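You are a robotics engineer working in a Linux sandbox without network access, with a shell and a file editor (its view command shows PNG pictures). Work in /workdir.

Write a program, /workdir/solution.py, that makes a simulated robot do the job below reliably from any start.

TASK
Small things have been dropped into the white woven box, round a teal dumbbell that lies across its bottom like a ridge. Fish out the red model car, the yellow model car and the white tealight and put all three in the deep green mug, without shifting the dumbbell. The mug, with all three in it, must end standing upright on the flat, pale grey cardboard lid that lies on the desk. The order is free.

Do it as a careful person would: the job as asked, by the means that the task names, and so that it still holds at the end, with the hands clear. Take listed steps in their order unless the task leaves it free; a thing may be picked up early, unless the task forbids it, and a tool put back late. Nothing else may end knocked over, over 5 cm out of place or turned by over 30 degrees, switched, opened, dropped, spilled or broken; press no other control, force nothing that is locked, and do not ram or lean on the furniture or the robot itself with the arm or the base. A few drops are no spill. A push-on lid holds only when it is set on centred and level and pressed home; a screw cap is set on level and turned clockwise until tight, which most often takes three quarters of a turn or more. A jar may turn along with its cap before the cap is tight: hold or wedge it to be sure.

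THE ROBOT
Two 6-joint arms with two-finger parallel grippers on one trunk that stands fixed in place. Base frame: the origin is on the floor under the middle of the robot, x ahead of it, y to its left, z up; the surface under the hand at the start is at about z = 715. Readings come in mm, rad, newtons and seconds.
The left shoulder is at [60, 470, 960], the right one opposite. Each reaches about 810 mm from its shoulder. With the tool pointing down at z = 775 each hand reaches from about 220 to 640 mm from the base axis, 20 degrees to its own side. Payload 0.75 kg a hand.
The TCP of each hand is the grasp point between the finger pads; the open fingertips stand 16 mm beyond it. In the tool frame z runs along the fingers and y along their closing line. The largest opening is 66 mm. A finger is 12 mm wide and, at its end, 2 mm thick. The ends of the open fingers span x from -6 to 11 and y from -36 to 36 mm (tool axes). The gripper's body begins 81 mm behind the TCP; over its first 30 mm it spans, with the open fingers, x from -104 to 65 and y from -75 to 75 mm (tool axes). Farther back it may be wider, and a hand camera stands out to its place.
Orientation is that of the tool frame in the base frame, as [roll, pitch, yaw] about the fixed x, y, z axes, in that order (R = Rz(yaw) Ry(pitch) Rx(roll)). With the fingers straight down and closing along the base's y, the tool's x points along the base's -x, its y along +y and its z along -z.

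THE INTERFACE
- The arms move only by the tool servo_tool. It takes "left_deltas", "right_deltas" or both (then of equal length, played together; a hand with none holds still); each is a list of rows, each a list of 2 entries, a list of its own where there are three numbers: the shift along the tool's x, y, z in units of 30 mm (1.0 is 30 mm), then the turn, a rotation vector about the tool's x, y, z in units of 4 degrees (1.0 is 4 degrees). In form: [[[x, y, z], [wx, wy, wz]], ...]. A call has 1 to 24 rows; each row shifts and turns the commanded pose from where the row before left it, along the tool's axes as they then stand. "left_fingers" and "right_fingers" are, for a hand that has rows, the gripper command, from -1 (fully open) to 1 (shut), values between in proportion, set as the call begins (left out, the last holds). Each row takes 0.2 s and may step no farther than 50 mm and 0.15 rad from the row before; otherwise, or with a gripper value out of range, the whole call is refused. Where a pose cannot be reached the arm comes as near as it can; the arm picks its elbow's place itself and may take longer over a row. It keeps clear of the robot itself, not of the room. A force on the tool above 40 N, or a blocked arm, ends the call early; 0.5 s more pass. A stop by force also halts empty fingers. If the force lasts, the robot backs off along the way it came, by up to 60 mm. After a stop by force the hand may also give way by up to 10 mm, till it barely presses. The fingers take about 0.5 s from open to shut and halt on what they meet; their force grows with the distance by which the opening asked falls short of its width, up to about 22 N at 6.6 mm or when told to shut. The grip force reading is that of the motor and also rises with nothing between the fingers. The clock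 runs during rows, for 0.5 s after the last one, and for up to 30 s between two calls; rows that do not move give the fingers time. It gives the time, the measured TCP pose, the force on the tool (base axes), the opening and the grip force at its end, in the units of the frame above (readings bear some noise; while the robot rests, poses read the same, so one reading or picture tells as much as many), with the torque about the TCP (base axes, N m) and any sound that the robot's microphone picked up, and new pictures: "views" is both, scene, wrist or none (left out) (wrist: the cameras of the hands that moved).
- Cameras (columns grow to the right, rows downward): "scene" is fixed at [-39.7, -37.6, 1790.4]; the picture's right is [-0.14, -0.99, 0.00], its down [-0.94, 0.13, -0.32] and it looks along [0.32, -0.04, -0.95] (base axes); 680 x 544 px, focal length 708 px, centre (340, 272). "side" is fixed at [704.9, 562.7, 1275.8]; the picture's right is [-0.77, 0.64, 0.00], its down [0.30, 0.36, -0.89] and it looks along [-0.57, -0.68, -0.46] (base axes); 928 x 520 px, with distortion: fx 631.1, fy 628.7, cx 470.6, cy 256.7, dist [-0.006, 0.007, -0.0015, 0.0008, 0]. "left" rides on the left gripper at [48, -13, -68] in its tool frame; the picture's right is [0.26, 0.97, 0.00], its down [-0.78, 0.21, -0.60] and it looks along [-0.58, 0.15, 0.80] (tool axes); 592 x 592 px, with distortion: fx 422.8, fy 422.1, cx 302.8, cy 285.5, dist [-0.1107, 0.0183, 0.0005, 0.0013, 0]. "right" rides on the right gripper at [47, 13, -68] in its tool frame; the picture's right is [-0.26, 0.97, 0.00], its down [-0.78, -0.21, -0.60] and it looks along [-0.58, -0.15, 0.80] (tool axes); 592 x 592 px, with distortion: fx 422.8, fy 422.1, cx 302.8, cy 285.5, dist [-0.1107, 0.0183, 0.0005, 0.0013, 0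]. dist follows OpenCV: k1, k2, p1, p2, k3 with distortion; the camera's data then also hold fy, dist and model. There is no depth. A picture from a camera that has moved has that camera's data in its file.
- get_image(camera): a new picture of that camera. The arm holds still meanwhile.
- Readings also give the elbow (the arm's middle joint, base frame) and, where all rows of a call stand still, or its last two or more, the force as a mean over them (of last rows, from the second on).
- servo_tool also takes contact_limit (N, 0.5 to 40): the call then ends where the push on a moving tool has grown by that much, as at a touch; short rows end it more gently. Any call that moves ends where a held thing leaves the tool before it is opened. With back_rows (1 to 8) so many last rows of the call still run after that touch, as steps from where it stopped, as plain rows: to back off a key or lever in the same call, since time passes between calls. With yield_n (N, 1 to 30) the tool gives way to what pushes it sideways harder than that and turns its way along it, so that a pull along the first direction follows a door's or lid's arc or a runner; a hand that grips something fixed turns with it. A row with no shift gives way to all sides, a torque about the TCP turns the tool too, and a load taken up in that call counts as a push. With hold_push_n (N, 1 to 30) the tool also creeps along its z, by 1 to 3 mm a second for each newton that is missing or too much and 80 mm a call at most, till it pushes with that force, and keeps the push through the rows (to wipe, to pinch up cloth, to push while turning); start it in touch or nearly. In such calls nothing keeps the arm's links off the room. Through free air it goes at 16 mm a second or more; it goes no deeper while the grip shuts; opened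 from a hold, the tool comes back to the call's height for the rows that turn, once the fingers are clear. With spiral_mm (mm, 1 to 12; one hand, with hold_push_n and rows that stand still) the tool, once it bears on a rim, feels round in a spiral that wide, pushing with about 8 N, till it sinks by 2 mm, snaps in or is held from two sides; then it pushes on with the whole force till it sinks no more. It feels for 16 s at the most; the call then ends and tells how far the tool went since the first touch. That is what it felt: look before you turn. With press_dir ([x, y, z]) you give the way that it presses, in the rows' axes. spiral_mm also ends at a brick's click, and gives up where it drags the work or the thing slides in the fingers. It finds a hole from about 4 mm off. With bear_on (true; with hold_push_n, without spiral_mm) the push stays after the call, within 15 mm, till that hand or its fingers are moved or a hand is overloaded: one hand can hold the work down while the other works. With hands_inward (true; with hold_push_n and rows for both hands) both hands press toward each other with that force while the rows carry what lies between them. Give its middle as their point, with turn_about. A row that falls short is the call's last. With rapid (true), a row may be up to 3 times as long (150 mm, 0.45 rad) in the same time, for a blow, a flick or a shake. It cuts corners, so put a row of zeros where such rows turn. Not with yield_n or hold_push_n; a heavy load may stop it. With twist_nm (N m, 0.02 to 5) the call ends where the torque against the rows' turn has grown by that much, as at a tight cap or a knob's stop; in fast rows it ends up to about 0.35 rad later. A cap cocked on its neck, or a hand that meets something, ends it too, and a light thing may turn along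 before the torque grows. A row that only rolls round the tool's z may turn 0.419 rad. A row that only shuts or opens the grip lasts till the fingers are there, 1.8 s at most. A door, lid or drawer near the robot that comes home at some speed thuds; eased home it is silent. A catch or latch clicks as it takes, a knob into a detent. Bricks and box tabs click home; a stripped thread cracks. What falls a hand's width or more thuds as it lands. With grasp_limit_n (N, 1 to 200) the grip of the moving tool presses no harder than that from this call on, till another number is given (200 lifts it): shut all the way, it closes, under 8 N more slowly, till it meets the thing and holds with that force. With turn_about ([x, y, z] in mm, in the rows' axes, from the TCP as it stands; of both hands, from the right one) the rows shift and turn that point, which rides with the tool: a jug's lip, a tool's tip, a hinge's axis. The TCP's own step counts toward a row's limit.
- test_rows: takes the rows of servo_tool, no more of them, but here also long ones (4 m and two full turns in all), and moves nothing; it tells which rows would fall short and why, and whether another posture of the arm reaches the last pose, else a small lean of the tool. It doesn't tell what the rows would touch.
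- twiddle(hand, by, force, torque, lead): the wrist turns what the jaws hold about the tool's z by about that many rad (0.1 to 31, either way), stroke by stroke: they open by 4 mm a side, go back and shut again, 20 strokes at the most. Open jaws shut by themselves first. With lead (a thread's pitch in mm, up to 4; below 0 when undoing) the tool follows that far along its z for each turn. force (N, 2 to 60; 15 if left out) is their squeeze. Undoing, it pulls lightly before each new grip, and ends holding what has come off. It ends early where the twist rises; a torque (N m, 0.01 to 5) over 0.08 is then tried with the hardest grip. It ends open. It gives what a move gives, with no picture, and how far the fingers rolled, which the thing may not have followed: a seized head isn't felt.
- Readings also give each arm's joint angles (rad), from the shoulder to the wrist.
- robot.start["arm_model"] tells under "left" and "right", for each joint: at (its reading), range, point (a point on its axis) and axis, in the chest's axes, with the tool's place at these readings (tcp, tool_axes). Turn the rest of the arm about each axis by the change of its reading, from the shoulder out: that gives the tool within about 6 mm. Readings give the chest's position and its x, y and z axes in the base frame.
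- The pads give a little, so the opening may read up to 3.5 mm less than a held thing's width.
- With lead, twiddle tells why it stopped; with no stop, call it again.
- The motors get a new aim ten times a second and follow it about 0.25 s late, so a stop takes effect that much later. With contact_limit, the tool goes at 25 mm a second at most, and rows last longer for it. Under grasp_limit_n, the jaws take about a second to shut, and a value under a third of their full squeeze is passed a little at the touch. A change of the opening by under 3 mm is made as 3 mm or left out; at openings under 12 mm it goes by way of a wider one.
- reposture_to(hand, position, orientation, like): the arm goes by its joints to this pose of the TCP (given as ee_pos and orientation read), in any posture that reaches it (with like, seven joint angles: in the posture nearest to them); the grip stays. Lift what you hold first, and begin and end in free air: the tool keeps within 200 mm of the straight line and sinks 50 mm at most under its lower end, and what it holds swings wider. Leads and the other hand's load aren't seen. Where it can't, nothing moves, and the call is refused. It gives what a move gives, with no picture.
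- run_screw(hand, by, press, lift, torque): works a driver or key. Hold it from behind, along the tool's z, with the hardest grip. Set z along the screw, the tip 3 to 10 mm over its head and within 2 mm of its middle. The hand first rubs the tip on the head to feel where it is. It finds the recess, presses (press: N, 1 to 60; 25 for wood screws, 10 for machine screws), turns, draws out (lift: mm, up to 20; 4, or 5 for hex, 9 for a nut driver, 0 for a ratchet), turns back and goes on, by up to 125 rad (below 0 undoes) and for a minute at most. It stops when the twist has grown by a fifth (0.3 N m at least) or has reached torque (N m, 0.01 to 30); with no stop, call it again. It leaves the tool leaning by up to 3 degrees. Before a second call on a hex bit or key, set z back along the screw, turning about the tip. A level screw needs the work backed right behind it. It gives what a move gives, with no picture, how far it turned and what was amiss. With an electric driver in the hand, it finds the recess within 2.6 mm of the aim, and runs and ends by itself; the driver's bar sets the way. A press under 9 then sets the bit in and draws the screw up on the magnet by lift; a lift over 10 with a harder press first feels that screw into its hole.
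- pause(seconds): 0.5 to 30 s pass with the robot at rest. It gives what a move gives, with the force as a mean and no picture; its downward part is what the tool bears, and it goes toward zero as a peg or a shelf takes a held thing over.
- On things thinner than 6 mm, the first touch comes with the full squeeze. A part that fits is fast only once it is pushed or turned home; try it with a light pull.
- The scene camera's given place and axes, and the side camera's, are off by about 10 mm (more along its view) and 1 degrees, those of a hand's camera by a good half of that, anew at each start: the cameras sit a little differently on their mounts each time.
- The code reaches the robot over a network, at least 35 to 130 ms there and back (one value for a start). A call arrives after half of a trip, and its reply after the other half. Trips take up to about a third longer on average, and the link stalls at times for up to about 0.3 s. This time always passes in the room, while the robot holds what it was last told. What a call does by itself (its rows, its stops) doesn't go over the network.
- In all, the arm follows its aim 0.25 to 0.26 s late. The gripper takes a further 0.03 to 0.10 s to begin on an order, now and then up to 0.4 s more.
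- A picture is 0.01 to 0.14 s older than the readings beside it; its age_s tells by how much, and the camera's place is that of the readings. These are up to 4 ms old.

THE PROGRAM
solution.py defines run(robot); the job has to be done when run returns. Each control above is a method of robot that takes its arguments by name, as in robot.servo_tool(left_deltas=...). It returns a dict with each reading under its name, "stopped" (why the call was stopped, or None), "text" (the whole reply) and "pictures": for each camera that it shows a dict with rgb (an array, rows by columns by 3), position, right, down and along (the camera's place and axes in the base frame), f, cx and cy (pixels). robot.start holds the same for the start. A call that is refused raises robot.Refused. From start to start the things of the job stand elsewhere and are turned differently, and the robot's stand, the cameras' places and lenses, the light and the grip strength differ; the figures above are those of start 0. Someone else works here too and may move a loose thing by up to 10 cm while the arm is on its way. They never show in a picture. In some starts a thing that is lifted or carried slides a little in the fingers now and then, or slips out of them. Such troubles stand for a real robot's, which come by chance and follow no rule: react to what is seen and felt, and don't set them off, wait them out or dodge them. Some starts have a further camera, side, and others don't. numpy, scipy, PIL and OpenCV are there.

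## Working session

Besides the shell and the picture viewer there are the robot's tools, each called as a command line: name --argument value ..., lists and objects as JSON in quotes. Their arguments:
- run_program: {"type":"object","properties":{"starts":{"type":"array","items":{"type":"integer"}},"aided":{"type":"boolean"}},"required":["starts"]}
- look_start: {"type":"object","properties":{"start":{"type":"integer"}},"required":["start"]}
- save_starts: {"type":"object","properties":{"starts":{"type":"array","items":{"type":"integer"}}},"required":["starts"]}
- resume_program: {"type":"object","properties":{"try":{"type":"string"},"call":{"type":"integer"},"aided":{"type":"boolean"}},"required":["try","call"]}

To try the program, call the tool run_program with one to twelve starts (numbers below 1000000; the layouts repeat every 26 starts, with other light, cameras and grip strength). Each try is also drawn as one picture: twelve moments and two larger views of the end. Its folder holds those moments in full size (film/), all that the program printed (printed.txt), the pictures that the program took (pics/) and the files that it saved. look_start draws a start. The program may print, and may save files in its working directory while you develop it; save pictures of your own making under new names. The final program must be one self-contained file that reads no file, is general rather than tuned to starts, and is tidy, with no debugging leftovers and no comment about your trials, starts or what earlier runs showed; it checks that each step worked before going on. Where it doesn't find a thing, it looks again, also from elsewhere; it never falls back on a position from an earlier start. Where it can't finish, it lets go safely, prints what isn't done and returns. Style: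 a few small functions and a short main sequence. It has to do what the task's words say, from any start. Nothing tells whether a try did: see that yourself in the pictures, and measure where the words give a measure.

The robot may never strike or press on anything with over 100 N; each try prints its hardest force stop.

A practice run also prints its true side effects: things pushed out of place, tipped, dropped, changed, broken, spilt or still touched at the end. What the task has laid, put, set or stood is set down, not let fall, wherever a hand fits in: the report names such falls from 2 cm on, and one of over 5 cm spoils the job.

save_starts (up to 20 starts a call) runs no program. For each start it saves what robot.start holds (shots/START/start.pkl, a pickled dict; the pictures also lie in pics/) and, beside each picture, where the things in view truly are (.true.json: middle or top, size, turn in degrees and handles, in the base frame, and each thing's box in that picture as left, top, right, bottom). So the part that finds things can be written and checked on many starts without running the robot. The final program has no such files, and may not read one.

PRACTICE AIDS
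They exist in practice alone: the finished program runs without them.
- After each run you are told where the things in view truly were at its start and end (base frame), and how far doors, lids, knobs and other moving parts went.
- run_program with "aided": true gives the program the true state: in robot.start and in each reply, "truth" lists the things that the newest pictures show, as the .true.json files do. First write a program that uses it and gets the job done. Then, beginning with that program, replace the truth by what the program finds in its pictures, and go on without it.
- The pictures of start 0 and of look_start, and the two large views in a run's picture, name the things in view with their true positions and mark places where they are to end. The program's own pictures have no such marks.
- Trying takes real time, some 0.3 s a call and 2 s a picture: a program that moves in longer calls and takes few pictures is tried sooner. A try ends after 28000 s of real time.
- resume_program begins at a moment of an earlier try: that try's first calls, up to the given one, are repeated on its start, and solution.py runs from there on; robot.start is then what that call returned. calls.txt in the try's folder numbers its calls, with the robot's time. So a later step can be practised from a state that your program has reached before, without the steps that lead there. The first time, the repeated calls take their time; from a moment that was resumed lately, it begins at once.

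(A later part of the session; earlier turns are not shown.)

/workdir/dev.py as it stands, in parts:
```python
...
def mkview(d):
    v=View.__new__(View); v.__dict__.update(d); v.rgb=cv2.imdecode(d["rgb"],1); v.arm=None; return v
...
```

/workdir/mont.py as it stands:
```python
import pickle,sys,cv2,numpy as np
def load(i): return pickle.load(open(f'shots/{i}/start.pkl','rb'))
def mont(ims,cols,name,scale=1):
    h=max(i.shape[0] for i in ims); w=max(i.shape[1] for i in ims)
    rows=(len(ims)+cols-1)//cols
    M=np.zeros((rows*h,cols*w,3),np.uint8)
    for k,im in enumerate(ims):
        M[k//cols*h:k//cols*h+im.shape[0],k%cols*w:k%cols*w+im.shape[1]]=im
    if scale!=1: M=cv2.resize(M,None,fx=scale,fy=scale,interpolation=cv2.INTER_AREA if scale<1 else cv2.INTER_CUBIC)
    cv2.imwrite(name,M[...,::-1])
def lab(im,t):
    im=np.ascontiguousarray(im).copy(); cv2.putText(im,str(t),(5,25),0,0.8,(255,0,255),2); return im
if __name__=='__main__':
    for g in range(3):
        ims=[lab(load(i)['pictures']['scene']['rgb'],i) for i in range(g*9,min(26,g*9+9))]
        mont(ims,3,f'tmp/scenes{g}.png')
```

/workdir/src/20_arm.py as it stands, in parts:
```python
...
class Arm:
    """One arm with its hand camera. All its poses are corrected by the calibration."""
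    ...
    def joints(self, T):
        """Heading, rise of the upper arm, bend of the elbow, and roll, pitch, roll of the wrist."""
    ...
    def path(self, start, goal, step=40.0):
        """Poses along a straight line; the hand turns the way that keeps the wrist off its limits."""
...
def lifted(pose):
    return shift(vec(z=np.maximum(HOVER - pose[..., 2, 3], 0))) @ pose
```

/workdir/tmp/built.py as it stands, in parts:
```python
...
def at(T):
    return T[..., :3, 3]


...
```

```bash
cd /workdir && cut -c1-230 runs/009_start4/trace.txt; ls runs/009_start4
```

```text
    0  > survey  (L R) 
    2      grip 66 -> 65.9 at [335.5 113.6 995.2] lag [0.  0.  0.2]
    7      grip 66 -> 65.9 at [ 262.5 -123.5 1082. ] lag [0.1 0.1 0.3]
   12   glimpse_dumbbell [383.6 158.  765. ]
   85    calibrate#0 (L R) (v1 v2 v3 v4..) -> (arr1513 True) 11s 
   85   fit_solid (<[380.5 152.5 756.5] y0 t1 sx1> 0.94)
   85    find_box#1 <[380.5 152.5 756.5] y0 t1 sx1> arr1513 -> <[380.1 151.8 715. ] y-0 t0 sx0> 0s 
   85    find_outline (<[419.9  73.3 730.5] y0 t0 sx0> 0.56)
   85    find_tealight#2 (v12 v13 v14 v15..)  tealight [380.1 151.8 715. ] 175 -> <[419.9  73.3 730.5] y0 t0 sx0> 3s TRUE [420.  70. 731.] y-90 t0
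   85    fit_solid (<[340.8  72.  733.2] y90 t2 sx1> 0.93)
   85    fit_solid (<[339.6  91.9 755.3] y79 t79 sx79> 0.55)
   85    find_car#3 (v12 v13 v14 v15..)  red car [380.1 151.8 715. ] 175 -> <[340.8  72.  733.2] y-90 l1,1> 1s TRUE [380. 230. 738.] y-90 t0 ; [340.  70. 738.] y-90 t0
   85    fit_solid (<[379.9 232.2 732.8] y90 t1 sx1> 0.95)
   85    fit_solid (<[379.5 255.7 752.6] y85 t88 sx87> 0.37)
   85    find_car#4 (v12 v13 v14 v15..)  yellow car [380.1 151.8 715. ] 175 -> <[379.9 232.2 732.8] y90 t1 sx1> 1s TRUE [380. 230. 738.] y-90 t0 ; [340.  70. 738.] y-90 t0
   85    find_outline (<[ 322.  -139.2  809.9] y0 t0 sx0> 0.65)
   85    find_mug#5 (v1 v3 v5 v7..)  mug [ 400. -100.    0.] 330 -> <[ 322.  -139.2  809.9] y-92 t0 sx0> 3s TRUE [ 320.3 -143.   810. ] y-91 t0
   85  < survey -> None 20s 
   85  > fetch (L R)  tealight
   85    plan_grasp#6 L  tealight -> (<[416.5  78.4 744.1] y89 l-8,10> 54.14 9.86) 1s 
   85   > pick L  tealight <[416.5  78.4 744.1] y89 l-8,10> 54.14
  113      grip 54 -> 54.0 at [416.5  79.6 919.7] lag [ 1.2 -1.1 -1.9]
  114      reach <[416.5  78.4 910. ] y89 l-8,10> True err [-0.8 -1.   0.3] lag [ 2.  -0.1 -2.1] n 1 w 54.0
  116      reach <[416.5  78.4 799.1] y89 l-8,10> True err [ 1.1  1.4 -0.5] lag [ -3.1   1.6 -10.1] n 2 w 54.0
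  116     find_outline (<[420.4  72.2 730.8] y0 t0 sx0> 0.51)
  116     recheck#7 v23  tealight -> <[420.4  72.2 730.8] y0 t0 sx0> 0s TRUE [420.  70. 731.] y-90 t0
  120      reach <[417.   77.3 769.1] y89 l-8,10> True err [-1.3  0.8 -3. ] lag [0.1 1.  4. ] n 5 w 54.0
  122      reach <[417.   77.3 749.1] y89 l-8,10> True err [ 0.2  0.6 -1.1] lag [-0.4  0.2 -4.9] n 2 w 54.0
  125      grip 0 -> 37.7 at [418.5  76.2 741.7] lag [-2.   1.3 -5. ]
  128      reach <[417.   77.3 774.1] y89 l-8,10> True err [ 0.8 -1.4 -0.7] lag [ 3.5 -3.  15.4] n 3 w 37.7
  130      reach <[417.8  75.9 910. ] y89 l-9,11> True err [ 1.4 -0.7 -4.3] lag [ 2.1 -2.3 19.6] n 1 w 37.7
  130   < pick -> <[ 2.   0.  11.6] y90 l-10,9> 0s TRUE [420.  70. 896.] y-90 t0
  130   > drop_in (L R) L  tealight <[ 2.   0.  11.6] y90 l-10,9>
  130     in_hand#8 v24  tealight <[ 2.   0.  11.6] y90 l-10,9> -> <[ 2.   0.  11.6] y90 l-10,9> 0s TRUE [420.  70. 896.] y-90 t0
  130     plan_release#9 L  tealight <[ 2.   0.  11.6] y90 l-10,9> 45.70 -> (<[ 324.7 -136.6  827.4] y53 l-13,23> 5.33) 0s 
  137      reach <[ 324.7 -136.6  869.4] y53 l-13,23> False err [ -1.4   1.8 -13.4] lag [ 1.6 -4.  29.2] n 5 w 37.7
  137     in_hand#10 v25  tealight <[ 2.   0.  11.6] y90 l-10,9> -> <[ 2.   0.  11.6] y90 l-10,9> 0s TRUE [ 324. -142.  848.] y-124 t14
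  137     plan_release#11 L  tealight <[ 2.   0.  11.6] y90 l-10,9> 45.70 -> (<[ 324.6 -137.6  827.5] y50 l-12,22> 4.96) 0s 
  141      reach <[ 323.3 -134.7  910. ] y53 l-12,22> True err [-0.5  0.4 -6.6] lag [ 1.1 -2.  22.5] n 5 w 37.7
  144      reach <[ 324.6 -137.6  869.5] y50 l-12,22> True err [0.2 0.8 0.2] lag [-3.3 -0.6 -8. ] n 2 w 37.7
  144     in_hand#12 v26  tealight <[ 2.   0.  11.6] y90 l-10,9> -> <[ 2.   0.  11.6] y90 l-10,9> 0s TRUE [ 325. -144.  861.] y-128 t15
  144     find_outline (<[ 320.7 -143.2  809.5] y-92 t0 sx0> 0.41)
  144     recheck#13 v26  mug -> <[ 320.7 -143.2  809.5] y-92 t0 sx0> 0s TRUE [ 320.3 -143.   810. ] y-91 t0
  148    !! STOP stopped in row 1 (left hand): the force on the tool passed its limit at 40 N (the readings are from after the stop); the call 92
  148      reach <[ 323.3 -141.6  843.5] y50 l-12,22> False err [-1.   0.7 -9.2] lag [0. 0. 0.] n 5 w 37.7
  148     in_hand#14 v27  tealight <[ 2.   0.  11.6] y90 l-10,9> -> <[ 2.   0.  11.6] y90 l-10,9> 0s TRUE [ 323. -148.  826.] y-128 t14
  148     plan_release#15 L  tealight <[ 2.   0.  11.6] y90 l-10,9> 45.70 -> (<[ 323.4 -140.8  826.7] y51 l-13,23> 5.07) 0s 
  152    !! STOP stopped in row 1 (left hand): the force on the tool passed its limit at 40 N (the readings are from after the stop); the call 95
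  152      reach <[ 322.2 -140.9  910. ] y50 l-12,22> False err [-0.2  0.3 -2.4] lag [0. 0. 0.] n 2 w 37.7
  152     in_hand#16 v28  tealight <[ 2.   0.  11.6] y90 l-10,9> -> <[ 2.   0.  11.6] y90 l-10,9> 0s TRUE [ 323. -148.  900.] y-128 t14
  152     plan_release#17 L  tealight <[ 2.   0.  11.6] y90 l-10,9> 45.70 -> (<[ 324.5 -140.9  827.4] y50 l-11,24> 5.28) 0s 
  153    !! STOP stopped in row 2 (left hand): the force on the tool passed its limit at 40 N (the readings are from after the stop); the call 98
  153      reach <[ 324.5 -140.9  869.4] y50 l-11,24> False err [-2.2  2.3 16.3] lag [0. 0. 0.] n 1 w 37.7
  153     in_hand#18 v29  tealight <[ 2.   0.  11.6] y90 l-10,9> -> <[ 2.   0.  11.6] y90 l-10,9> 0s TRUE [ 323. -146.  878.] y-128 t13
  153     plan_release#19 L  tealight <[ 2.   0.  11.6] y90 l-10,9> 45.70 -> (<[ 323.  -141.2  828.3] y48 l-11,24> 5.33) 0s 
  154      reach <[ 322.2 -138.5  910. ] y50 l-10,22> True err [-0.3  0.5  1. ] lag [ 0.3 -0.5 -1. ] n 1 w 37.7
  160      reach <[ 323.  -141.2  870.3] y48 l-11,24> True err [-0.9 -0.1  3.2] lag [ 2.9  0.4 11.6] n 5 w 37.7
  160     in_hand#20 v30  tealight <[ 2.   0.  11.6] y90 l-10,9> -> <[ 2.   0.  11.6] y90 l-10,9> 0s TRUE [ 323. -149.  865.] y-129 t15
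  160     find_outline (<[ 320.4 -141.4  808.2] y-92 t0 sx0> 0.40)
  160     recheck#21 v30  mug -> <[ 320.4 -141.4  808.2] y-92 t0 sx0> 0s TRUE [ 320.3 -143.   810. ] y-91 t0
  164      reach <[ 322.7 -139.4  844.3] y48 l-11,24> True err [ 0.9 -1.4  2.2] lag [ -3.9   2.8 -14.5] n 5 w 37.7
  166      reach <[ 322.7 -139.4  828.3] y48 l-11,24> True err [-0.2 -0.2  2.3] lag [ -3.7   3.  -16.8] n 1 w 37.7
  168      grip 46 -> 45.9 at [ 322.3 -139.3  830. ] lag [ -3.6   2.8 -16.2]
  170      reach <[ 322.3 -139.3  910. ] y48 l-11,24> True err [ 1.  -2.  -4.9] lag [-0.8 -0.3 20.7] n 2 w 45.9
  170   < drop_in -> True 2s TRUE [ 331. -153.  730.] y-130 t0
  172   !! STOP stopped in row 5 (left hand): the force on the tool passed its limit at 40 N (the readings are from after the stop); the call 117
  172     grip 66 -> 65.9 at [ 323.4 -143.2  910.1] lag [0. 0. 0.]
  175     reach <[ 309.3 -118.9  910. ] y57 l-3,19> True err [-0.7 -0.1 -2.1] lag [ 2.6 -1.9 17.8] n 2 w 65.9
  178     find_outline (<[ 332.  -150.1  729.5] y0 t0 sx0> 0.66)
  178     find_tealight#23 (v31 v32)  tealight [ 320.4 -141.4  808.2] 24 -> <[ 332.  -150.1  729.5] y0 t0 sx0> 0s TRUE [ 331. -153.  730.] y-130 t0
  178    lies_in_mug#22 (v31 v32)  tealight -> True 0s TRUE [ 331. -153.  730.] y-130 t0
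  178  < fetch -> None 3s TRUE [ 331. -153.  730.] y-130 t0
  178  > fetch (L R)  red car
  178    plan_grasp#24 L  red car -> (<[345.9  77.4 743.2] y89 l7,15> 53.75 6.56) 1s 
  178   > pick L  red car <[345.9  77.4 743.2] y89 l7,15> 53.75
  186      grip 54 -> 53.6 at [346.1  76.8 914.7] lag [ 0.8 -0.7  7.1]
  187      reach <[345.9  77.4 910. ] y89 l7,15> True err [-0.6 -0.2  3.9] lag [ 0.5 -1.1 -1. ] n 2 w 53.6
  192      reach <[345.9  77.4 798.2] y89 l7,15> True err [-0.9  1.9 -3.4] lag [ 2.4  3.2 -0.5] n 5 w 53.6
  192     fit_solid (<[340.8  72.2 733.4] y-90 l1,1> 0.86)
  192     recheck#25 v33  red car -> <[340.8  72.2 733.4] y-90 l1,1> 0s TRUE [380. 230. 738.] y-90 t0 ; [340.  70. 738.] y-90 t0
  196      reach <[345.9  77.5 768.2] y89 l7,15> True err [-1.7  0.9 -2.4] lag [-1.   2.3 -4.6] n 5 w 53.6
  200      reach <[345.9  77.5 748.2] y89 l7,15> True err [ 0.6  0.2 -2.4] lag [ 1.   2.8 -3.8] n 5 w 53.6
  203      grip 0 -> 27.4 at [346.8  76.6 745.4] lag [ 0.1  3.7 -8.5]
  205      reach <[345.9  77.5 773.2] y89 l7,15> True err [-1.1  1.6 -2.8] lag [ 3.7 -2.1 11.1] n 2 w 27.4
  207      reach <[344.8  79.1 910. ] y90 l7,14> True err [-0.3  0.5 -3.1] lag [ 4.  -2.6 14.3] n 1 w 27.4
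  207   < pick -> <[ 1.3  0.  13.3] y177 t15 sx14> 0s TRUE [380. 230. 738.] y-90 t0 ; [342.  73. 899.] y-91 t1
  207   > drop_in (L R) L  red car <[ 1.3  0.  13.3] y177 t15 sx14>
  207     fit_solid (<[343.1  74.3 895.7] y-90 l3,0> 0.68)
  207     in_hand#26 v34  red car <[ 1.3  0.  13.3] y177 t15 sx14> -> <[ 2.5 -0.1 12.2] y-2 l-14,-5> 0s TRUE [380. 230. 738.] y-90 t0 ; [342.  73. 899.] y-91 t2
  207     plan_release#27 L  red car <[ 2.5 -0.1 12.2] y-2 l-14,-5> 37 -> (<[ 318.  -138.4  827.2] y-46 l-33,32> 2.49) 0s 
  217      reach <[ 318.  -138.4  869.2] y-46 l-33,32> False err [-1.2  1.1 -6.1] lag [-0.3 -2.2  9.9] n 5 w 27.4
  217     fit_solid (<[ 321.1 -141.9  852.2] y-45 t56 sx56> 0.86)
  217     in_hand#28 v35  red car <[ 2.5 -0.1 12.2] y-2 l-14,-5> -> <[ 2.5 -0.3 12.4] y-1 l-14,-5> 0s TRUE [380. 230. 738.] y-90 t0 ; [ 320. -143.  857.] y135 t57
  217     plan_release#29 L  red car <[ 2.5 -0.3 12.4] y-1 l-14,-5> 37 -> (<[ 317.4 -137.1  827. ] y-49 l-31,33> 1.73) 0s 
  219      reach <[ 316.7 -137.3  910. ] y-47 l-32,32> True err [-1.8 -0.9 -6. ] lag [ 2.6 -1.2 21.8] n 2 w 27.4
  224      reach <[ 317.4 -137.1  869. ] y-49 l-31,33> True err [ 0.2 -0.8 -0.8] lag [ 1.1  0.2 -4.8] n 5 w 27.4
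  224     fit_solid (<[ 321.8 -142.8  857.2] y-48 t57 sx57> 0.86)
  224     in_hand#30 v36  red car <[ 2.5 -0.3 12.4] y-1 l-14,-5> -> <[ 2.5 -0.3 12.5] y-1 l-15,-5> 0s TRUE [380. 230. 738.] y-90 t0 ; [ 320. -144.  862.] y132 t57
  224     find_outline (<[ 307.9 -127.9  807.6] y-92 t0 sx0> 0.43)
  224     recheck#31 v36  mug -> <[ 307.9 -127.9  807.6] y-92 t0 sx0> 0s TRUE [ 320.3 -143.   810. ] y-91 t0
  224     fit_solid (<[ 321.8 -142.8  857.2] y-48 t57 sx57> 0.86)
  224     in_hand#32 v37  red car <[ 2.5 -0.3 12.4] y-1 l-14,-5> -> <[ 2.5 -0.3 12.4] y-1 l-15,-5> 0s TRUE [380. 230. 738.] y-90 t0 ; [ 320. -144.  862.] y132 t57
  224     plan_release#33 L  red car <[ 2.5 -0.3 12.4] y-1 l-15,-5> 37 -> (<[ 307.1 -126.2  827.3] y-55 l-27,34> 1.96) 0s 
  227      reach <[ 317.6 -137.9  910. ] y-49 l-31,33> True err [-0.1 -0.4 -3.3] lag [ 1.2 -2.2 19. ] n 3 w 27.4
  232      reach <[ 307.1 -126.2  869.3] y-55 l-27,34> True err [ 0.   0.6 -0.2] lag [-0.  -3.4 -5.8] n 4 w 27.4
  232     fit_solid (<[ 310.5 -130.6  858. ] y-54 t55 sx55> 0.86)
  232     in_hand#34 v38  red car <[ 2.5 -0.3 12.4] y-1 l-15,-5> -> <[ 2.5 -0.4 12.3] y-1 l-15,-5> 0s TRUE [380. 230. 738.] y-90 t0 ; [ 309. -132.  863.] y126 t56
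  232     find_outline (<[ 320.8 -138.8  808.5] y-92 t0 sx0> 0.44)
  232     recheck#35 v38  mug -> <[ 320.8 -138.8  808.5] y-92 t0 sx0> 0s TRUE [ 320.3 -143.   810. ] y-91 t0
  232     fit_solid (<[ 310.5 -130.7  858.1] y-54 t55 sx55> 0.86)
  232     in_hand#36 v39  red car <[ 2.5 -0.3 12.4] y-1 l-15,-5> -> <[ 2.5 -0.4 12.3] y-1 l-15,-5> 0s TRUE [380. 230. 738.] y-90 t0 ; [ 309. -132.  863.] y126 t56
  232     plan_release#37 L  red car <[ 2.5 -0.4 12.3] y-1 l-15,-5> 37 -> (<[ 319.  -134.9  827.1] y-57 l-27,36> 1.71) 0s 
  234      reach <[ 307.1 -125.7  910. ] y-55 l-27,34> True err [-0.6 -0.4 -4.2] lag [ 1.3 -3.8 19.6] n 2 w 27.4
  240      reach <[ 319.  -134.9  869.1] y-57 l-27,36> True err [-0.2  1.1 -3.8] lag [-1.1  0.5 -1.5] n 5 w 27.4
  240     fit_solid (<[ 322.1 -139.   854.3] y-56 t56 sx56> 0.86)
  240     in_hand#38 v40  red car <[ 2.5 -0.4 12.3] y-1 l-15,-5> -> <[ 2.5 -0.4 12.4] y-1 l-15,-5> 0s TRUE [380. 230. 738.] y-90 t0 ; [ 321. -140.  859.] y124 t56
  240     find_outline (<[ 320.4 -140.8  809.7] y-92 t0 sx0> 0.42)
  240     recheck#39 v40  mug -> <[ 320.4 -140.8  809.7] y-92 t0 sx0> 0s TRUE [ 320.3 -143.   810. ] y-91 t0
  244      reach <[ 318.6 -136.9  843.1] y-57 l-27,36> True err [-1.6  0.1 -1.8] lag [  1.1   3.7 -10.5] n 5 w 27.4
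  246      reach <[ 318.6 -136.9  827.1] y-57 l-27,36> True err [0.2 1.3 1.3] lag [  0.9   2.5 -11.8] n 1 w 27.0
  248      grip 37 -> 37.0 at [ 319.6 -135.1  827.8] lag [  0.1   1.9 -11.2]
  250      reach <[ 319.6 -135.1  910. ] y-56 l-27,35> True err [ 0.1  0.5 -5.9] lag [ 1.5 -1.8 21.8] n 2 w 37.0
  250   < drop_in -> True 3s TRUE [380. 230. 738.] y-90 t0 ; [ 315. -143.  752.] y113 t33
  252     grip 66 -> 65.9 at [ 320.  -134.7  905.8] lag [ 1.2 -1.7 20.1]
  265    lies_in_mug#40 (v41 v42)  red car -> True 0s TRUE [380. 230. 738.] y-90 t0 ; [ 315. -143.  752.] y113 t33
  265  < fetch -> None 4s TRUE [380. 230. 738.] y-90 t0 ; [ 315. -143.  752.] y113 t33
  265  > fetch (L R)  yellow car
  265    plan_grasp#41 L  yellow car -> (<[380.4 227.3 740.3] y-90 l-0,-16> 47.73 1.05) 0s 
  265   > pick L  yellow car <[380.4 227.3 740.3] y-90 l-0,-16> 47.73
  271      grip 48 -> 48.1 at [379.9 223.5 895.9] lag [1.9 4.1 7.1]
  272      reach <[380.4 227.3 910. ] y-90 l-0,-16> True err [-0.2 -1.9 -1.4] lag [2.2 6.  8.5] n 1 w 48.1
  277      reach <[380.4 227.3 795.3] y-90 l-0,-16> True err [ 0.7 -2.9  0.4] lag [-0.6  3.1 -5.5] n 5 w 48.1
  277     fit_solid (<[379.8 232.9 733.2] y90 t1 sx1> 0.86)
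  277     recheck#42 v43  yellow car -> <[379.8 232.9 733.2] y90 t1 sx1> 0s TRUE [380. 230. 738.] y-90 t0 ; [ 315. -143.  752.] y113 t33
  279      reach <[380.4 228.  765.3] y-90 l-0,-16> True err [ 1.  -0.2 -0.5] lag [-4.   5.5 -8.4] n 2 w 48.1
  283      reach <[380.4 228.  745.3] y-90 l-0,-16> True err [-0.9  0.2 -1. ] lag [ 1.2  3.5 -3.7] n 5 w 48.1
  286      grip 0 -> 26.6 at [381.  227.1 740.9] lag [ 0.5  4.4 -6.9]
  288      reach <[380.4 228.  770.3] y-90 l-0,-16> True err [ 0.4  0.8 -0.4] lag [2.1 0.9 8.5] n 2 w 26.6
  290      reach <[380.7 228.7 910. ] y-90 l-0,-16> True err [-0.   1.6 -4.9] lag [ 2.2 -0.6 13.4] n 1 w 26.6
  290   < pick -> <[3.5 0.  9.1] y179 l-17,0> 0s TRUE [380. 233. 902.] y-89 t1 ; [ 315. -143.  752.] y113 t33
  290   > drop_in (L R) L  yellow car <[3.5 0.  9.1] y179 l-17,0>
  290     fit_solid (<[380.5 235.6 898.8] y91 t1 sx1> 0.86)
  290     in_hand#43 v44  yellow car <[3.5 0.  9.1] y179 l-17,0> -> <[ 3.2 -0.2  7.6] y-1 t16 sx16> 0s TRUE [380. 233. 902.] y-89 t1 ; [ 315. -143.  752.] y113 t33
  290     plan_release#44 L  yellow car <[ 3.2 -0.2  7.6] y-1 t16 sx16> 37 -> (<[ 320.4 -139.9  826.7] y-81 l-9,41> 2.25) 0s 
  298      reach <[ 320.4 -139.9  868.7] y-81 l-9,41> False err [-0.9  1.5 -4.9] lag [ 3.8 -1.1  7. ] n 5 w 26.6
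  298     fit_solid (<[ 319.7 -140.6  856. ] y100 t123 sx57> 0.86)
  298     in_hand#45 v45  yellow car <[ 3.2 -0.2  7.6] y-1 t16 sx16> -> <[ 3.4 -0.3  7.4] y-1 t16 sx16> 0s TRUE [ 319. -142.  861.] y-81 t57 ; [ 315. -143.  752.] y113 t33
  298     plan_release#46 L  yellow car <[ 3.4 -0.3  7.4] y-1 t16 sx16> 37 -> (<[ 320.5 -139.6  826.8] y-80 l-10,40> 1.68) 0s 
  300      reach <[ 319.5 -138.4  910. ] y-81 l-9,40> True err [ 0.3  1.3 -7.1] lag [ 2.8 -3.6 22.6] n 2 w 26.6
  304      reach <[ 320.5 -139.6  868.8] y-80 l-10,40> True err [-0.2  0.  -1.2] lag [ 1.5 -2.5 -5.4] n 4 w 26.6
  304     fit_solid (<[ 320.5 -141.8  859.8] y100 t123 sx57> 0.86)
  304     in_hand#47 v46  yellow car <[ 3.4 -0.3  7.4] y-1 t16 sx16> -> <[ 3.4 -0.3  7.4] y-1 t16 sx16> 0s TRUE [ 319. -143.  865.] y-80 t57 ; [ 315. -143.  752.] y113 t33
  304     find_outline (<[ 312.7 -128.3  808.2] y-92 t0 sx0> 0.48)
  304     recheck#48 v46  mug -> <[ 312.7 -128.3  808.2] y-92 t0 sx0> 0s TRUE [ 320.3 -143.   810. ] y-91 t0
  304     fit_solid (<[ 320.5 -141.9  859.8] y100 t123 sx57> 0.86)
  304     in_hand#49 v47  yellow car <[ 3.4 -0.3  7.4] y-1 t16 sx16> -> <[ 3.4 -0.3  7.4] y-1 t16 sx16> 0s TRUE [ 319. -143.  865.] y-80 t57 ; [ 315. -143.  752.] y113 t33
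  304     plan_release#50 L  yellow car <[ 3.4 -0.3  7.4] y-1 t16 sx16> 37 -> (<[ 312.7 -128.7  825.3] y-78 l-9,40> 1.91) 0s 
  308      reach <[ 320.3 -139.6  910. ] y-80 l-10,40> True err [-0.  -0.8 -2.3] lag [ 1.9 -1.9 18. ] n 3 w 26.6
  313      reach <[ 312.7 -128.7  867.3] y-78 l-9,40> True err [-1.2  0.4 -2.5] lag [ 4.2 -1.4  1.5] n 5 w 26.6
  313     fit_solid (<[ 311.5 -130.4  856.9] y104 t123 sx57> 0.86)
  313     in_hand#51 v48  yellow car <[ 3.4 -0.3  7.4] y-1 t16 sx16> -> <[ 3.5 -0.3  7.3] y-1 t16 sx16> 0s TRUE [ 310. -132.  862.] y-76 t57 ; [ 315. -143.  752.] y113 t33
  313     find_outline (<[ 322.8 -139.6  807.9] y-92 t0 sx0> 0.53)
  313     recheck#52 v48  mug -> <[ 322.8 -139.6  807.9] y-92 t0 sx0> 0s TRUE [ 320.3 -143.   810. ] y-91 t0
  313     fit_solid (<[ 311.5 -130.4  856.9] y104 t124 sx56> 0.86)
  313     in_hand#53 v49  yellow car <[ 3.4 -0.3  7.4] y-1 t16 sx16> -> <[ 3.5 -0.3  7.2] y-1 t16 sx16> 0s TRUE [ 310. -132.  862.] y-76 t57 ; [ 315. -143.  752.] y113 t33
  313     plan_release#54 L  yellow car <[ 3.5 -0.3  7.2] y-1 t16 sx16> 37 -> (<[ 322.7 -138.9  825.2] y-80 l-11,40> 1.74) 0s 
  316      reach <[ 311.5 -128.3  910. ] y-77 l-9,40> True err [ 0.7 -0.9 -1.7] lag [ 1.1 -2.  17.3] n 3 w 26.6
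  321      reach <[ 322.7 -138.9  867.2] y-80 l-11,40> True err [-1.   1.  -3.8] lag [ 0.7 -0.   0.9] n 5 w 26.6
  321     fit_solid (<[ 321.9 -140.   855.6] y101 t124 sx56> 0.86)
  321     in_hand#55 v50  yellow car <[ 3.5 -0.3  7.2] y-1 t16 sx16> -> <[ 3.4 -0.3  7.4] y-1 t16 sx16> 0s TRUE [ 321. -142.  861.] y-80 t56 ; [ 315. -143.  752.] y113 t33
  321     find_outline (<[ 323.7 -141.3  807.1] y-92 t0 sx0> 0.49)
  321     recheck#56 v50  mug -> <[ 323.7 -141.3  807.1] y-92 t0 sx0> 0s TRUE [ 320.3 -143.   810. ] y-91 t0
  326      reach <[ 323.6 -140.6  841.2] y-80 l-11,40> True err [-1.7  0.8 -3.6] lag [ 2.5  1.2 -4.1] n 5 w 26.6
  328      reach <[ 323.6 -140.6  825.2] y-80 l-11,40> True err [ 0.8 -0.3 -0.1] lag [  0.8   1.7 -11.1] n 2 w 26.6
  330      grip 37 -> 36.6 at [ 323.9 -140.8  824.7] lag [  1.3   1.6 -10.7]
  332      reach <[ 323.9 -140.8  910. ] y-80 l-10,40> True err [-1.4  0.8 -7.7] lag [ 3.4 -3.2 23.4] n 2 w 36.6
  332   < drop_in -> True 2s TRUE [ 319. -141.  780.] y-87 t26 ; [ 316. -143.  752.] y114 t30
  334     grip 66 -> 65.9 at [ 322.5 -140.7  904.1] lag [ 3.3 -2.5 21.6]
  347    lies_in_mug#57 (v51 v52)  yellow car -> True 0s TRUE [ 319. -141.  780.] y-87 t26 ; [ 316. -143.  752.] y114 t30
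  347  < fetch -> None 3s TRUE [ 319. -141.  780.] y-87 t26 ; [ 316. -143.  752.] y114 t30
  347  > stand_on_lid (L R) 
  349     grip 66 -> 65.9 at [ 301.2 -465.3 1009.1] lag [ 1.  -0.5  2.6]
  349   > locate (L R)  lid
  360     find_outline (<[ 367.3 -349.6  728. ] y94 t0 sx0> 0.64)
  360     find_lid#58 (v53 v54)  lid [ 310. -450.  730.] 170 -> <[ 367.3 -349.6  728. ] y94 t0 sx0> 2s TRUE [ 364. -353.  721.] y94 t0
  367     find_outline (<[ 368.1 -350.6  727.2] y93 t0 sx0> 0.56)
  367     find_lid#59 (v55 v56)  lid [ 367.3 -349.6  728. ] 30 -> <[ 368.1 -350.6  727.2] y93 t0 sx0> 0s TRUE [ 364. -353.  721.] y94 t0
  367   < locate -> None 3s TRUE [ 364. -353.  721.] y94 t0
  367   > locate (L R)  mug
  374     find_outline (<[ 321.7 -139.4  809.9] y0 t0 sx0> 0.78)
  374     find_mug#60 (v57 v58)  mug [ 323.7 -141.3  807.1] 170 -> <[ 321.7 -139.4  809.9] y-92 t0 sx0> 0s TRUE [ 320.3 -143.   810. ] y-91 t0
  374   < locate -> None 1s TRUE [ 320.3 -143.   810. ] y-91 t0
  374   > carry_mug (L R)  [ 368.1 -350.6  823. ] ()
  374     plan_pinch#61 R  [ 368.1 -350.6  823. ] () -> <[ 292.7 -117.   799.9] y57 l-0,-0> 0s 
  381      grip 28 -> 28.1 at [ 293.  -117.2  900.8] lag [0.3 0.7 7.2]
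  383      reach <[ 292.7 -117.   854.9] y57 l-0,-0> True err [-0.3  0.5  0.1] lag [-2.4 -4.3 -8.2] n 2 w 28.1
  383     find_outline (<[ 319.4 -140.8  809.7] y-92 t0 sx0> 0.59)
  383     recheck#62 v59  mug -> <[ 319.4 -140.8  809.7] y-92 t0 sx0> 0s TRUE [ 320.3 -143.   810. ] y-91 t0
  384      reach <[ 290.4 -118.4  829.7] y57 l-0,-0> True err [ 0.2 -0.2 -0.4] lag [-2.7 -4.1 -7.8] n 1 w 28.1
  385      reach <[ 290.4 -118.4  799.7] y57 l-0,-0> True err [-0.7  0.3 -0.4] lag [-2.  -4.4 -7.4] n 1 w 28.1
  387      grip 0 -> 4.1 at [ 290.3 -118.3  798.6] lag [-2.6 -4.2 -6.7]
  390      reach <[ 290.4 -118.4  836. ] y57 l-0,-0> True err [ 0.8  1.4 -0.3] lag [ 3.7  4.2 17.3] n 2 w 4.1
  394      reach <[ 302.6 -170.9  836. ] y57 l-0,-0> True err [-0.3 -0.7  2.5] lag [ 2.4  1.5 -1. ] n 5 w 4.1
  397      reach <[ 314.7 -223.3  836. ] y57 l-0,-0> True err [-1.3  0.4 -0.1] lag [ 3.9 -3.4 10.6] n 2 w 4.1
  399      reach <[ 326.9 -275.8  836. ] y57 l-0,-0> True err [-0.9 -1.8  1. ] lag [ 4.9 -1.6  9.7] n 1 w 4.1
  400      reach <[ 339.1 -328.2  836. ] y57 l-0,-0> True err [1.2 0.7 0.3] lag [ 3.8 -2.3  9.4] n 1 w 4.1
  400    > set_down R <[ 339.1 -328.2  813. ] y57 l-0,-0>
  402       reach <[ 339.1 -328.2  821. ] y57 l-0,-0> True err [ 0.5  1.  -0.5] lag [-1.4 -3.7 -1.6] n 2 w 4.1
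  407    < set_down -> None 0s TRUE [ 368.  -352.1  823. ] y-96 t1
  408      grip 28 -> 27.8 at [ 338.3 -328.1  802.4] lag [-2.1 -6.7 -7.5]
  411      reach <[ 338.3 -328.1  910. ] y57 l1,0> True err [-0.3 -2.6 -0.6] lag [ 2.5  1.6 10.4] n 2 w 28.1
  411   < carry_mug -> None 0s TRUE [ 368.  -352.1  823. ] y-96 t0
  413     grip 66 -> 65.9 at [ 338.6 -330.   911.5] lag [1.8 0.9 8.3]
  413   > locate (L R)  lid
  418     find_outline (<[ 369.  -351.7  729.5] y94 t0 sx0> 0.52)
  418     find_lid#63 (v60 v61)  lid [ 368.1 -350.6  727.2] 170 -> <[ 369.  -351.7  729.5] y94 t0 sx0> 1s TRUE [ 364. -353.  721.] y94 t0
  418   < locate -> None 2s TRUE [ 364. -353.  721.] y94 t0
  418   > locate (L R)  mug
  424     find_outline (<[ 371.  -353.2  821.9] y0 t0 sx0> 0.76)
  424     find_mug#64 (v62 v63)  mug [ 370.9 -348.3  821.2] 170 -> <[ 371.  -353.2  821.9] y-96 t0 sx0> 0s TRUE [ 368.  -352.1  823. ] y-96 t0
  424   < locate -> None 1s TRUE [ 368.  -352.1  823. ] y-96 t0
  424  < stand_on_lid -> None 7s 
calls.txt
film
film.png
log.pkl
pics
printed.txt
solution.py
trace.txt
```

```bash
cd /workdir && sed -n 88,120p runs/009_start4/calls.txt | cut -c1-420; cat runs/009_start4/printed.txt | head
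```

```text
88 145.3 s servo_tool
89 146.1 s servo_tool
90 146.9 s servo_tool
91 147.9 s servo_tool
92 148.5 s servo_tool
93 148.5 s get_image
94 150.3 s servo_tool
95 151.5 s servo_tool
96 151.6 s get_image
97 152.5 s servo_tool
98 153.4 s servo_tool
99 153.4 s get_image
100 154.5 s servo_tool
101 155.3 s servo_tool
102 156.5 s servo_tool
103 157.2 s servo_tool
104 158.0 s servo_tool
105 158.8 s servo_tool
106 159.5 s servo_tool
107 159.6 s get_image
108 161.1 s servo_tool
109 161.9 s servo_tool
110 162.7 s servo_tool
111 163.4 s servo_tool
112 164.2 s servo_tool
113 165.6 s servo_tool
114 167.8 s servo_tool
115 169.2 s servo_tool
116 170.2 s servo_tool
117 172.4 s servo_tool
118 173.7 s servo_tool
119 173.7 s get_image
120 174.6 s servo_tool
```

View /workdir/runs/009_start4/film.png

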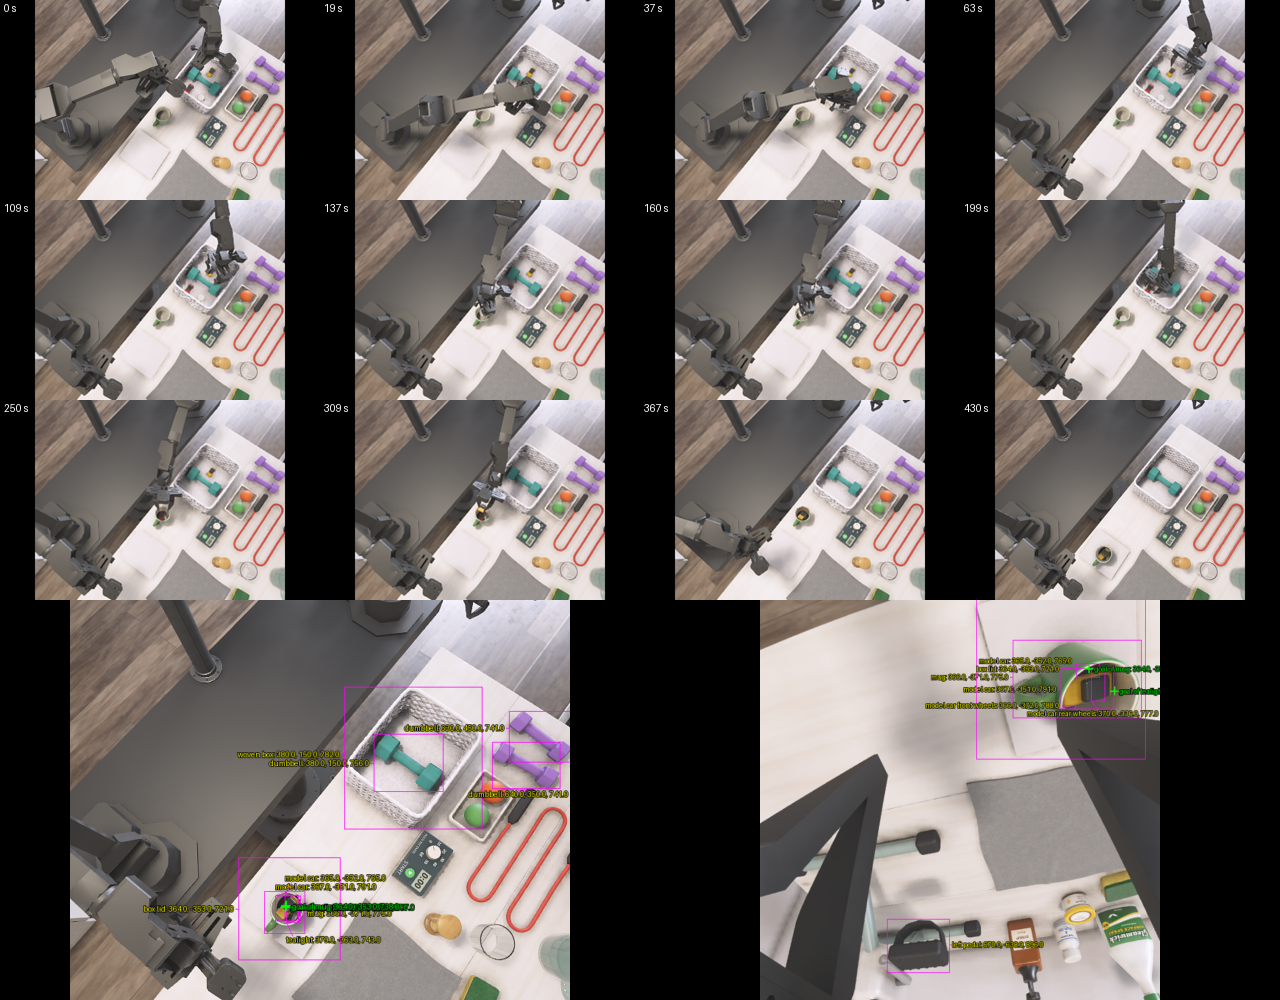

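```bash
cd /workdir && cat >> dev.py <<'EOF'

class Log:
    def __init__(s, run, start):
        L=pickle.load(open(f'/workdir/runs/{run:03d}_start{start}/log.pkl','rb')); s.L=L
        st=L['start']; rb=types.SimpleNamespace(start=st); s.arms={h:Arm(rb,h) for h in('left','right')}
        for h,(o,m) in L['arms'].items(): s.arms[h].offsets,s.arms[h].mount=o,m
        s.V=[]
        for d in L['views']:
            v=mkview(d); v.arm=s.arms[d['side']] if 'side' in d else None; s.V.append(v)
        s.calls=L['calls']
    def thaw(s,v):
        if isinstance(v,tuple) and v and v[0]=='view': return s.V[v[1]]
        if isinstance(v,tuple) and v and v[0]=='arm':
            a=s.arms[v[1]]; a.reply={v[1]+'_ee_pos':at(v[2]),v[1]+'_orientation':Rotation.from_matrix(v[2][:3,:3]).as_euler('xyz'),v[1]+'_gripper_width':27.}; return a
        if isinstance(v,dict): return {k:s.thaw(x) for k,x in v.items()}
        if isinstance(v,list): return [s.thaw(x) for x in v]
        return v
    def args(s,n): return s.thaw(s.calls[n][1])
    def call(s,n): return getattr(built,s.calls[n][0])(*s.args(n))
EOF
cat > tmp/t11.py <<'EOF'
import sys; sys.path.insert(0,'/workdir')
from dev import *
L=Log(9,4)
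for n in (9,11,19,27,44):
    a=L.args(n); P,c=L.call(n)
    print(n,at(P),c,a[0].joints(P)-a[0].offsets,a[0].joints(lifted(P))-a[0].offsets)
print(L.arms['left'].links, L.arms['left'].shoulder)
for n in (26,27,28,29,30,31): print(n,L.V[n].joints)
ims=[]
for n in (26,30,36,38,40,46,48,50):
    ims.append(cv2.resize(L.V[n].rgb,(400,400)))
im=np.vstack([np.hstack(ims[:4]),np.hstack(ims[4:])]); cv2.imwrite('/workdir/tmp/a.png',im[...,::-1])
EOF
python tmp/t11.py
```

```text
9 [ 324.7 -136.6  827.4] 5.330964578394342 [ -66.7   22.5   35.5    1.1   51.  -123.3] [ -66.7   26.1   26.5    0.8   63.6 -122.7]
11 [ 324.6 -137.6  827.5] 4.960288603523965 [ -66.7   21.6   33.4    1.    52.9 -119.5] [ -66.7   24.7   23.6    0.7   65.8 -118.9]
19 [ 323.  -141.2  828.3] 5.333068654637977 [ -66.4   21.5   33.3   -1.3   52.1 -116.9] [ -66.4   24.6   23.6   -1.3   64.9 -116.9]
27 [ 318.  -138.4  827.2] 2.4923841360321752 [-72.1  28.7  54.2  35.6  30.9 -53. ] [-72.1  35.6  50.5  27.6  39.8 -43.2]
44 [ 320.4 -139.9  826.7] 2.2467050123380083 [-63.6  29.7  55.9 -25.2  25.2  35. ] [-63.6  36.7  52.1 -18.8  35.3  27.6]
[305.9 300.  199.7] [ 59.9 470.1 960. ]
26 [ -66.7   24.4   30.8    0.9   58.1 -119.1]
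27 [ -67.    20.6   29.8    0.8   56.1 -119.5]
28 [ -67.    23.2   21.     0.6   67.3 -119. ]
29 [ -66.4   23.5   25.7   -1.2   63.3 -118.6]
30 [ -66.5   24.3   30.1   -1.5   57.9 -116.9]
31 [ -65.    25.5   26.9   -7.3   69.9 -122.3]
```

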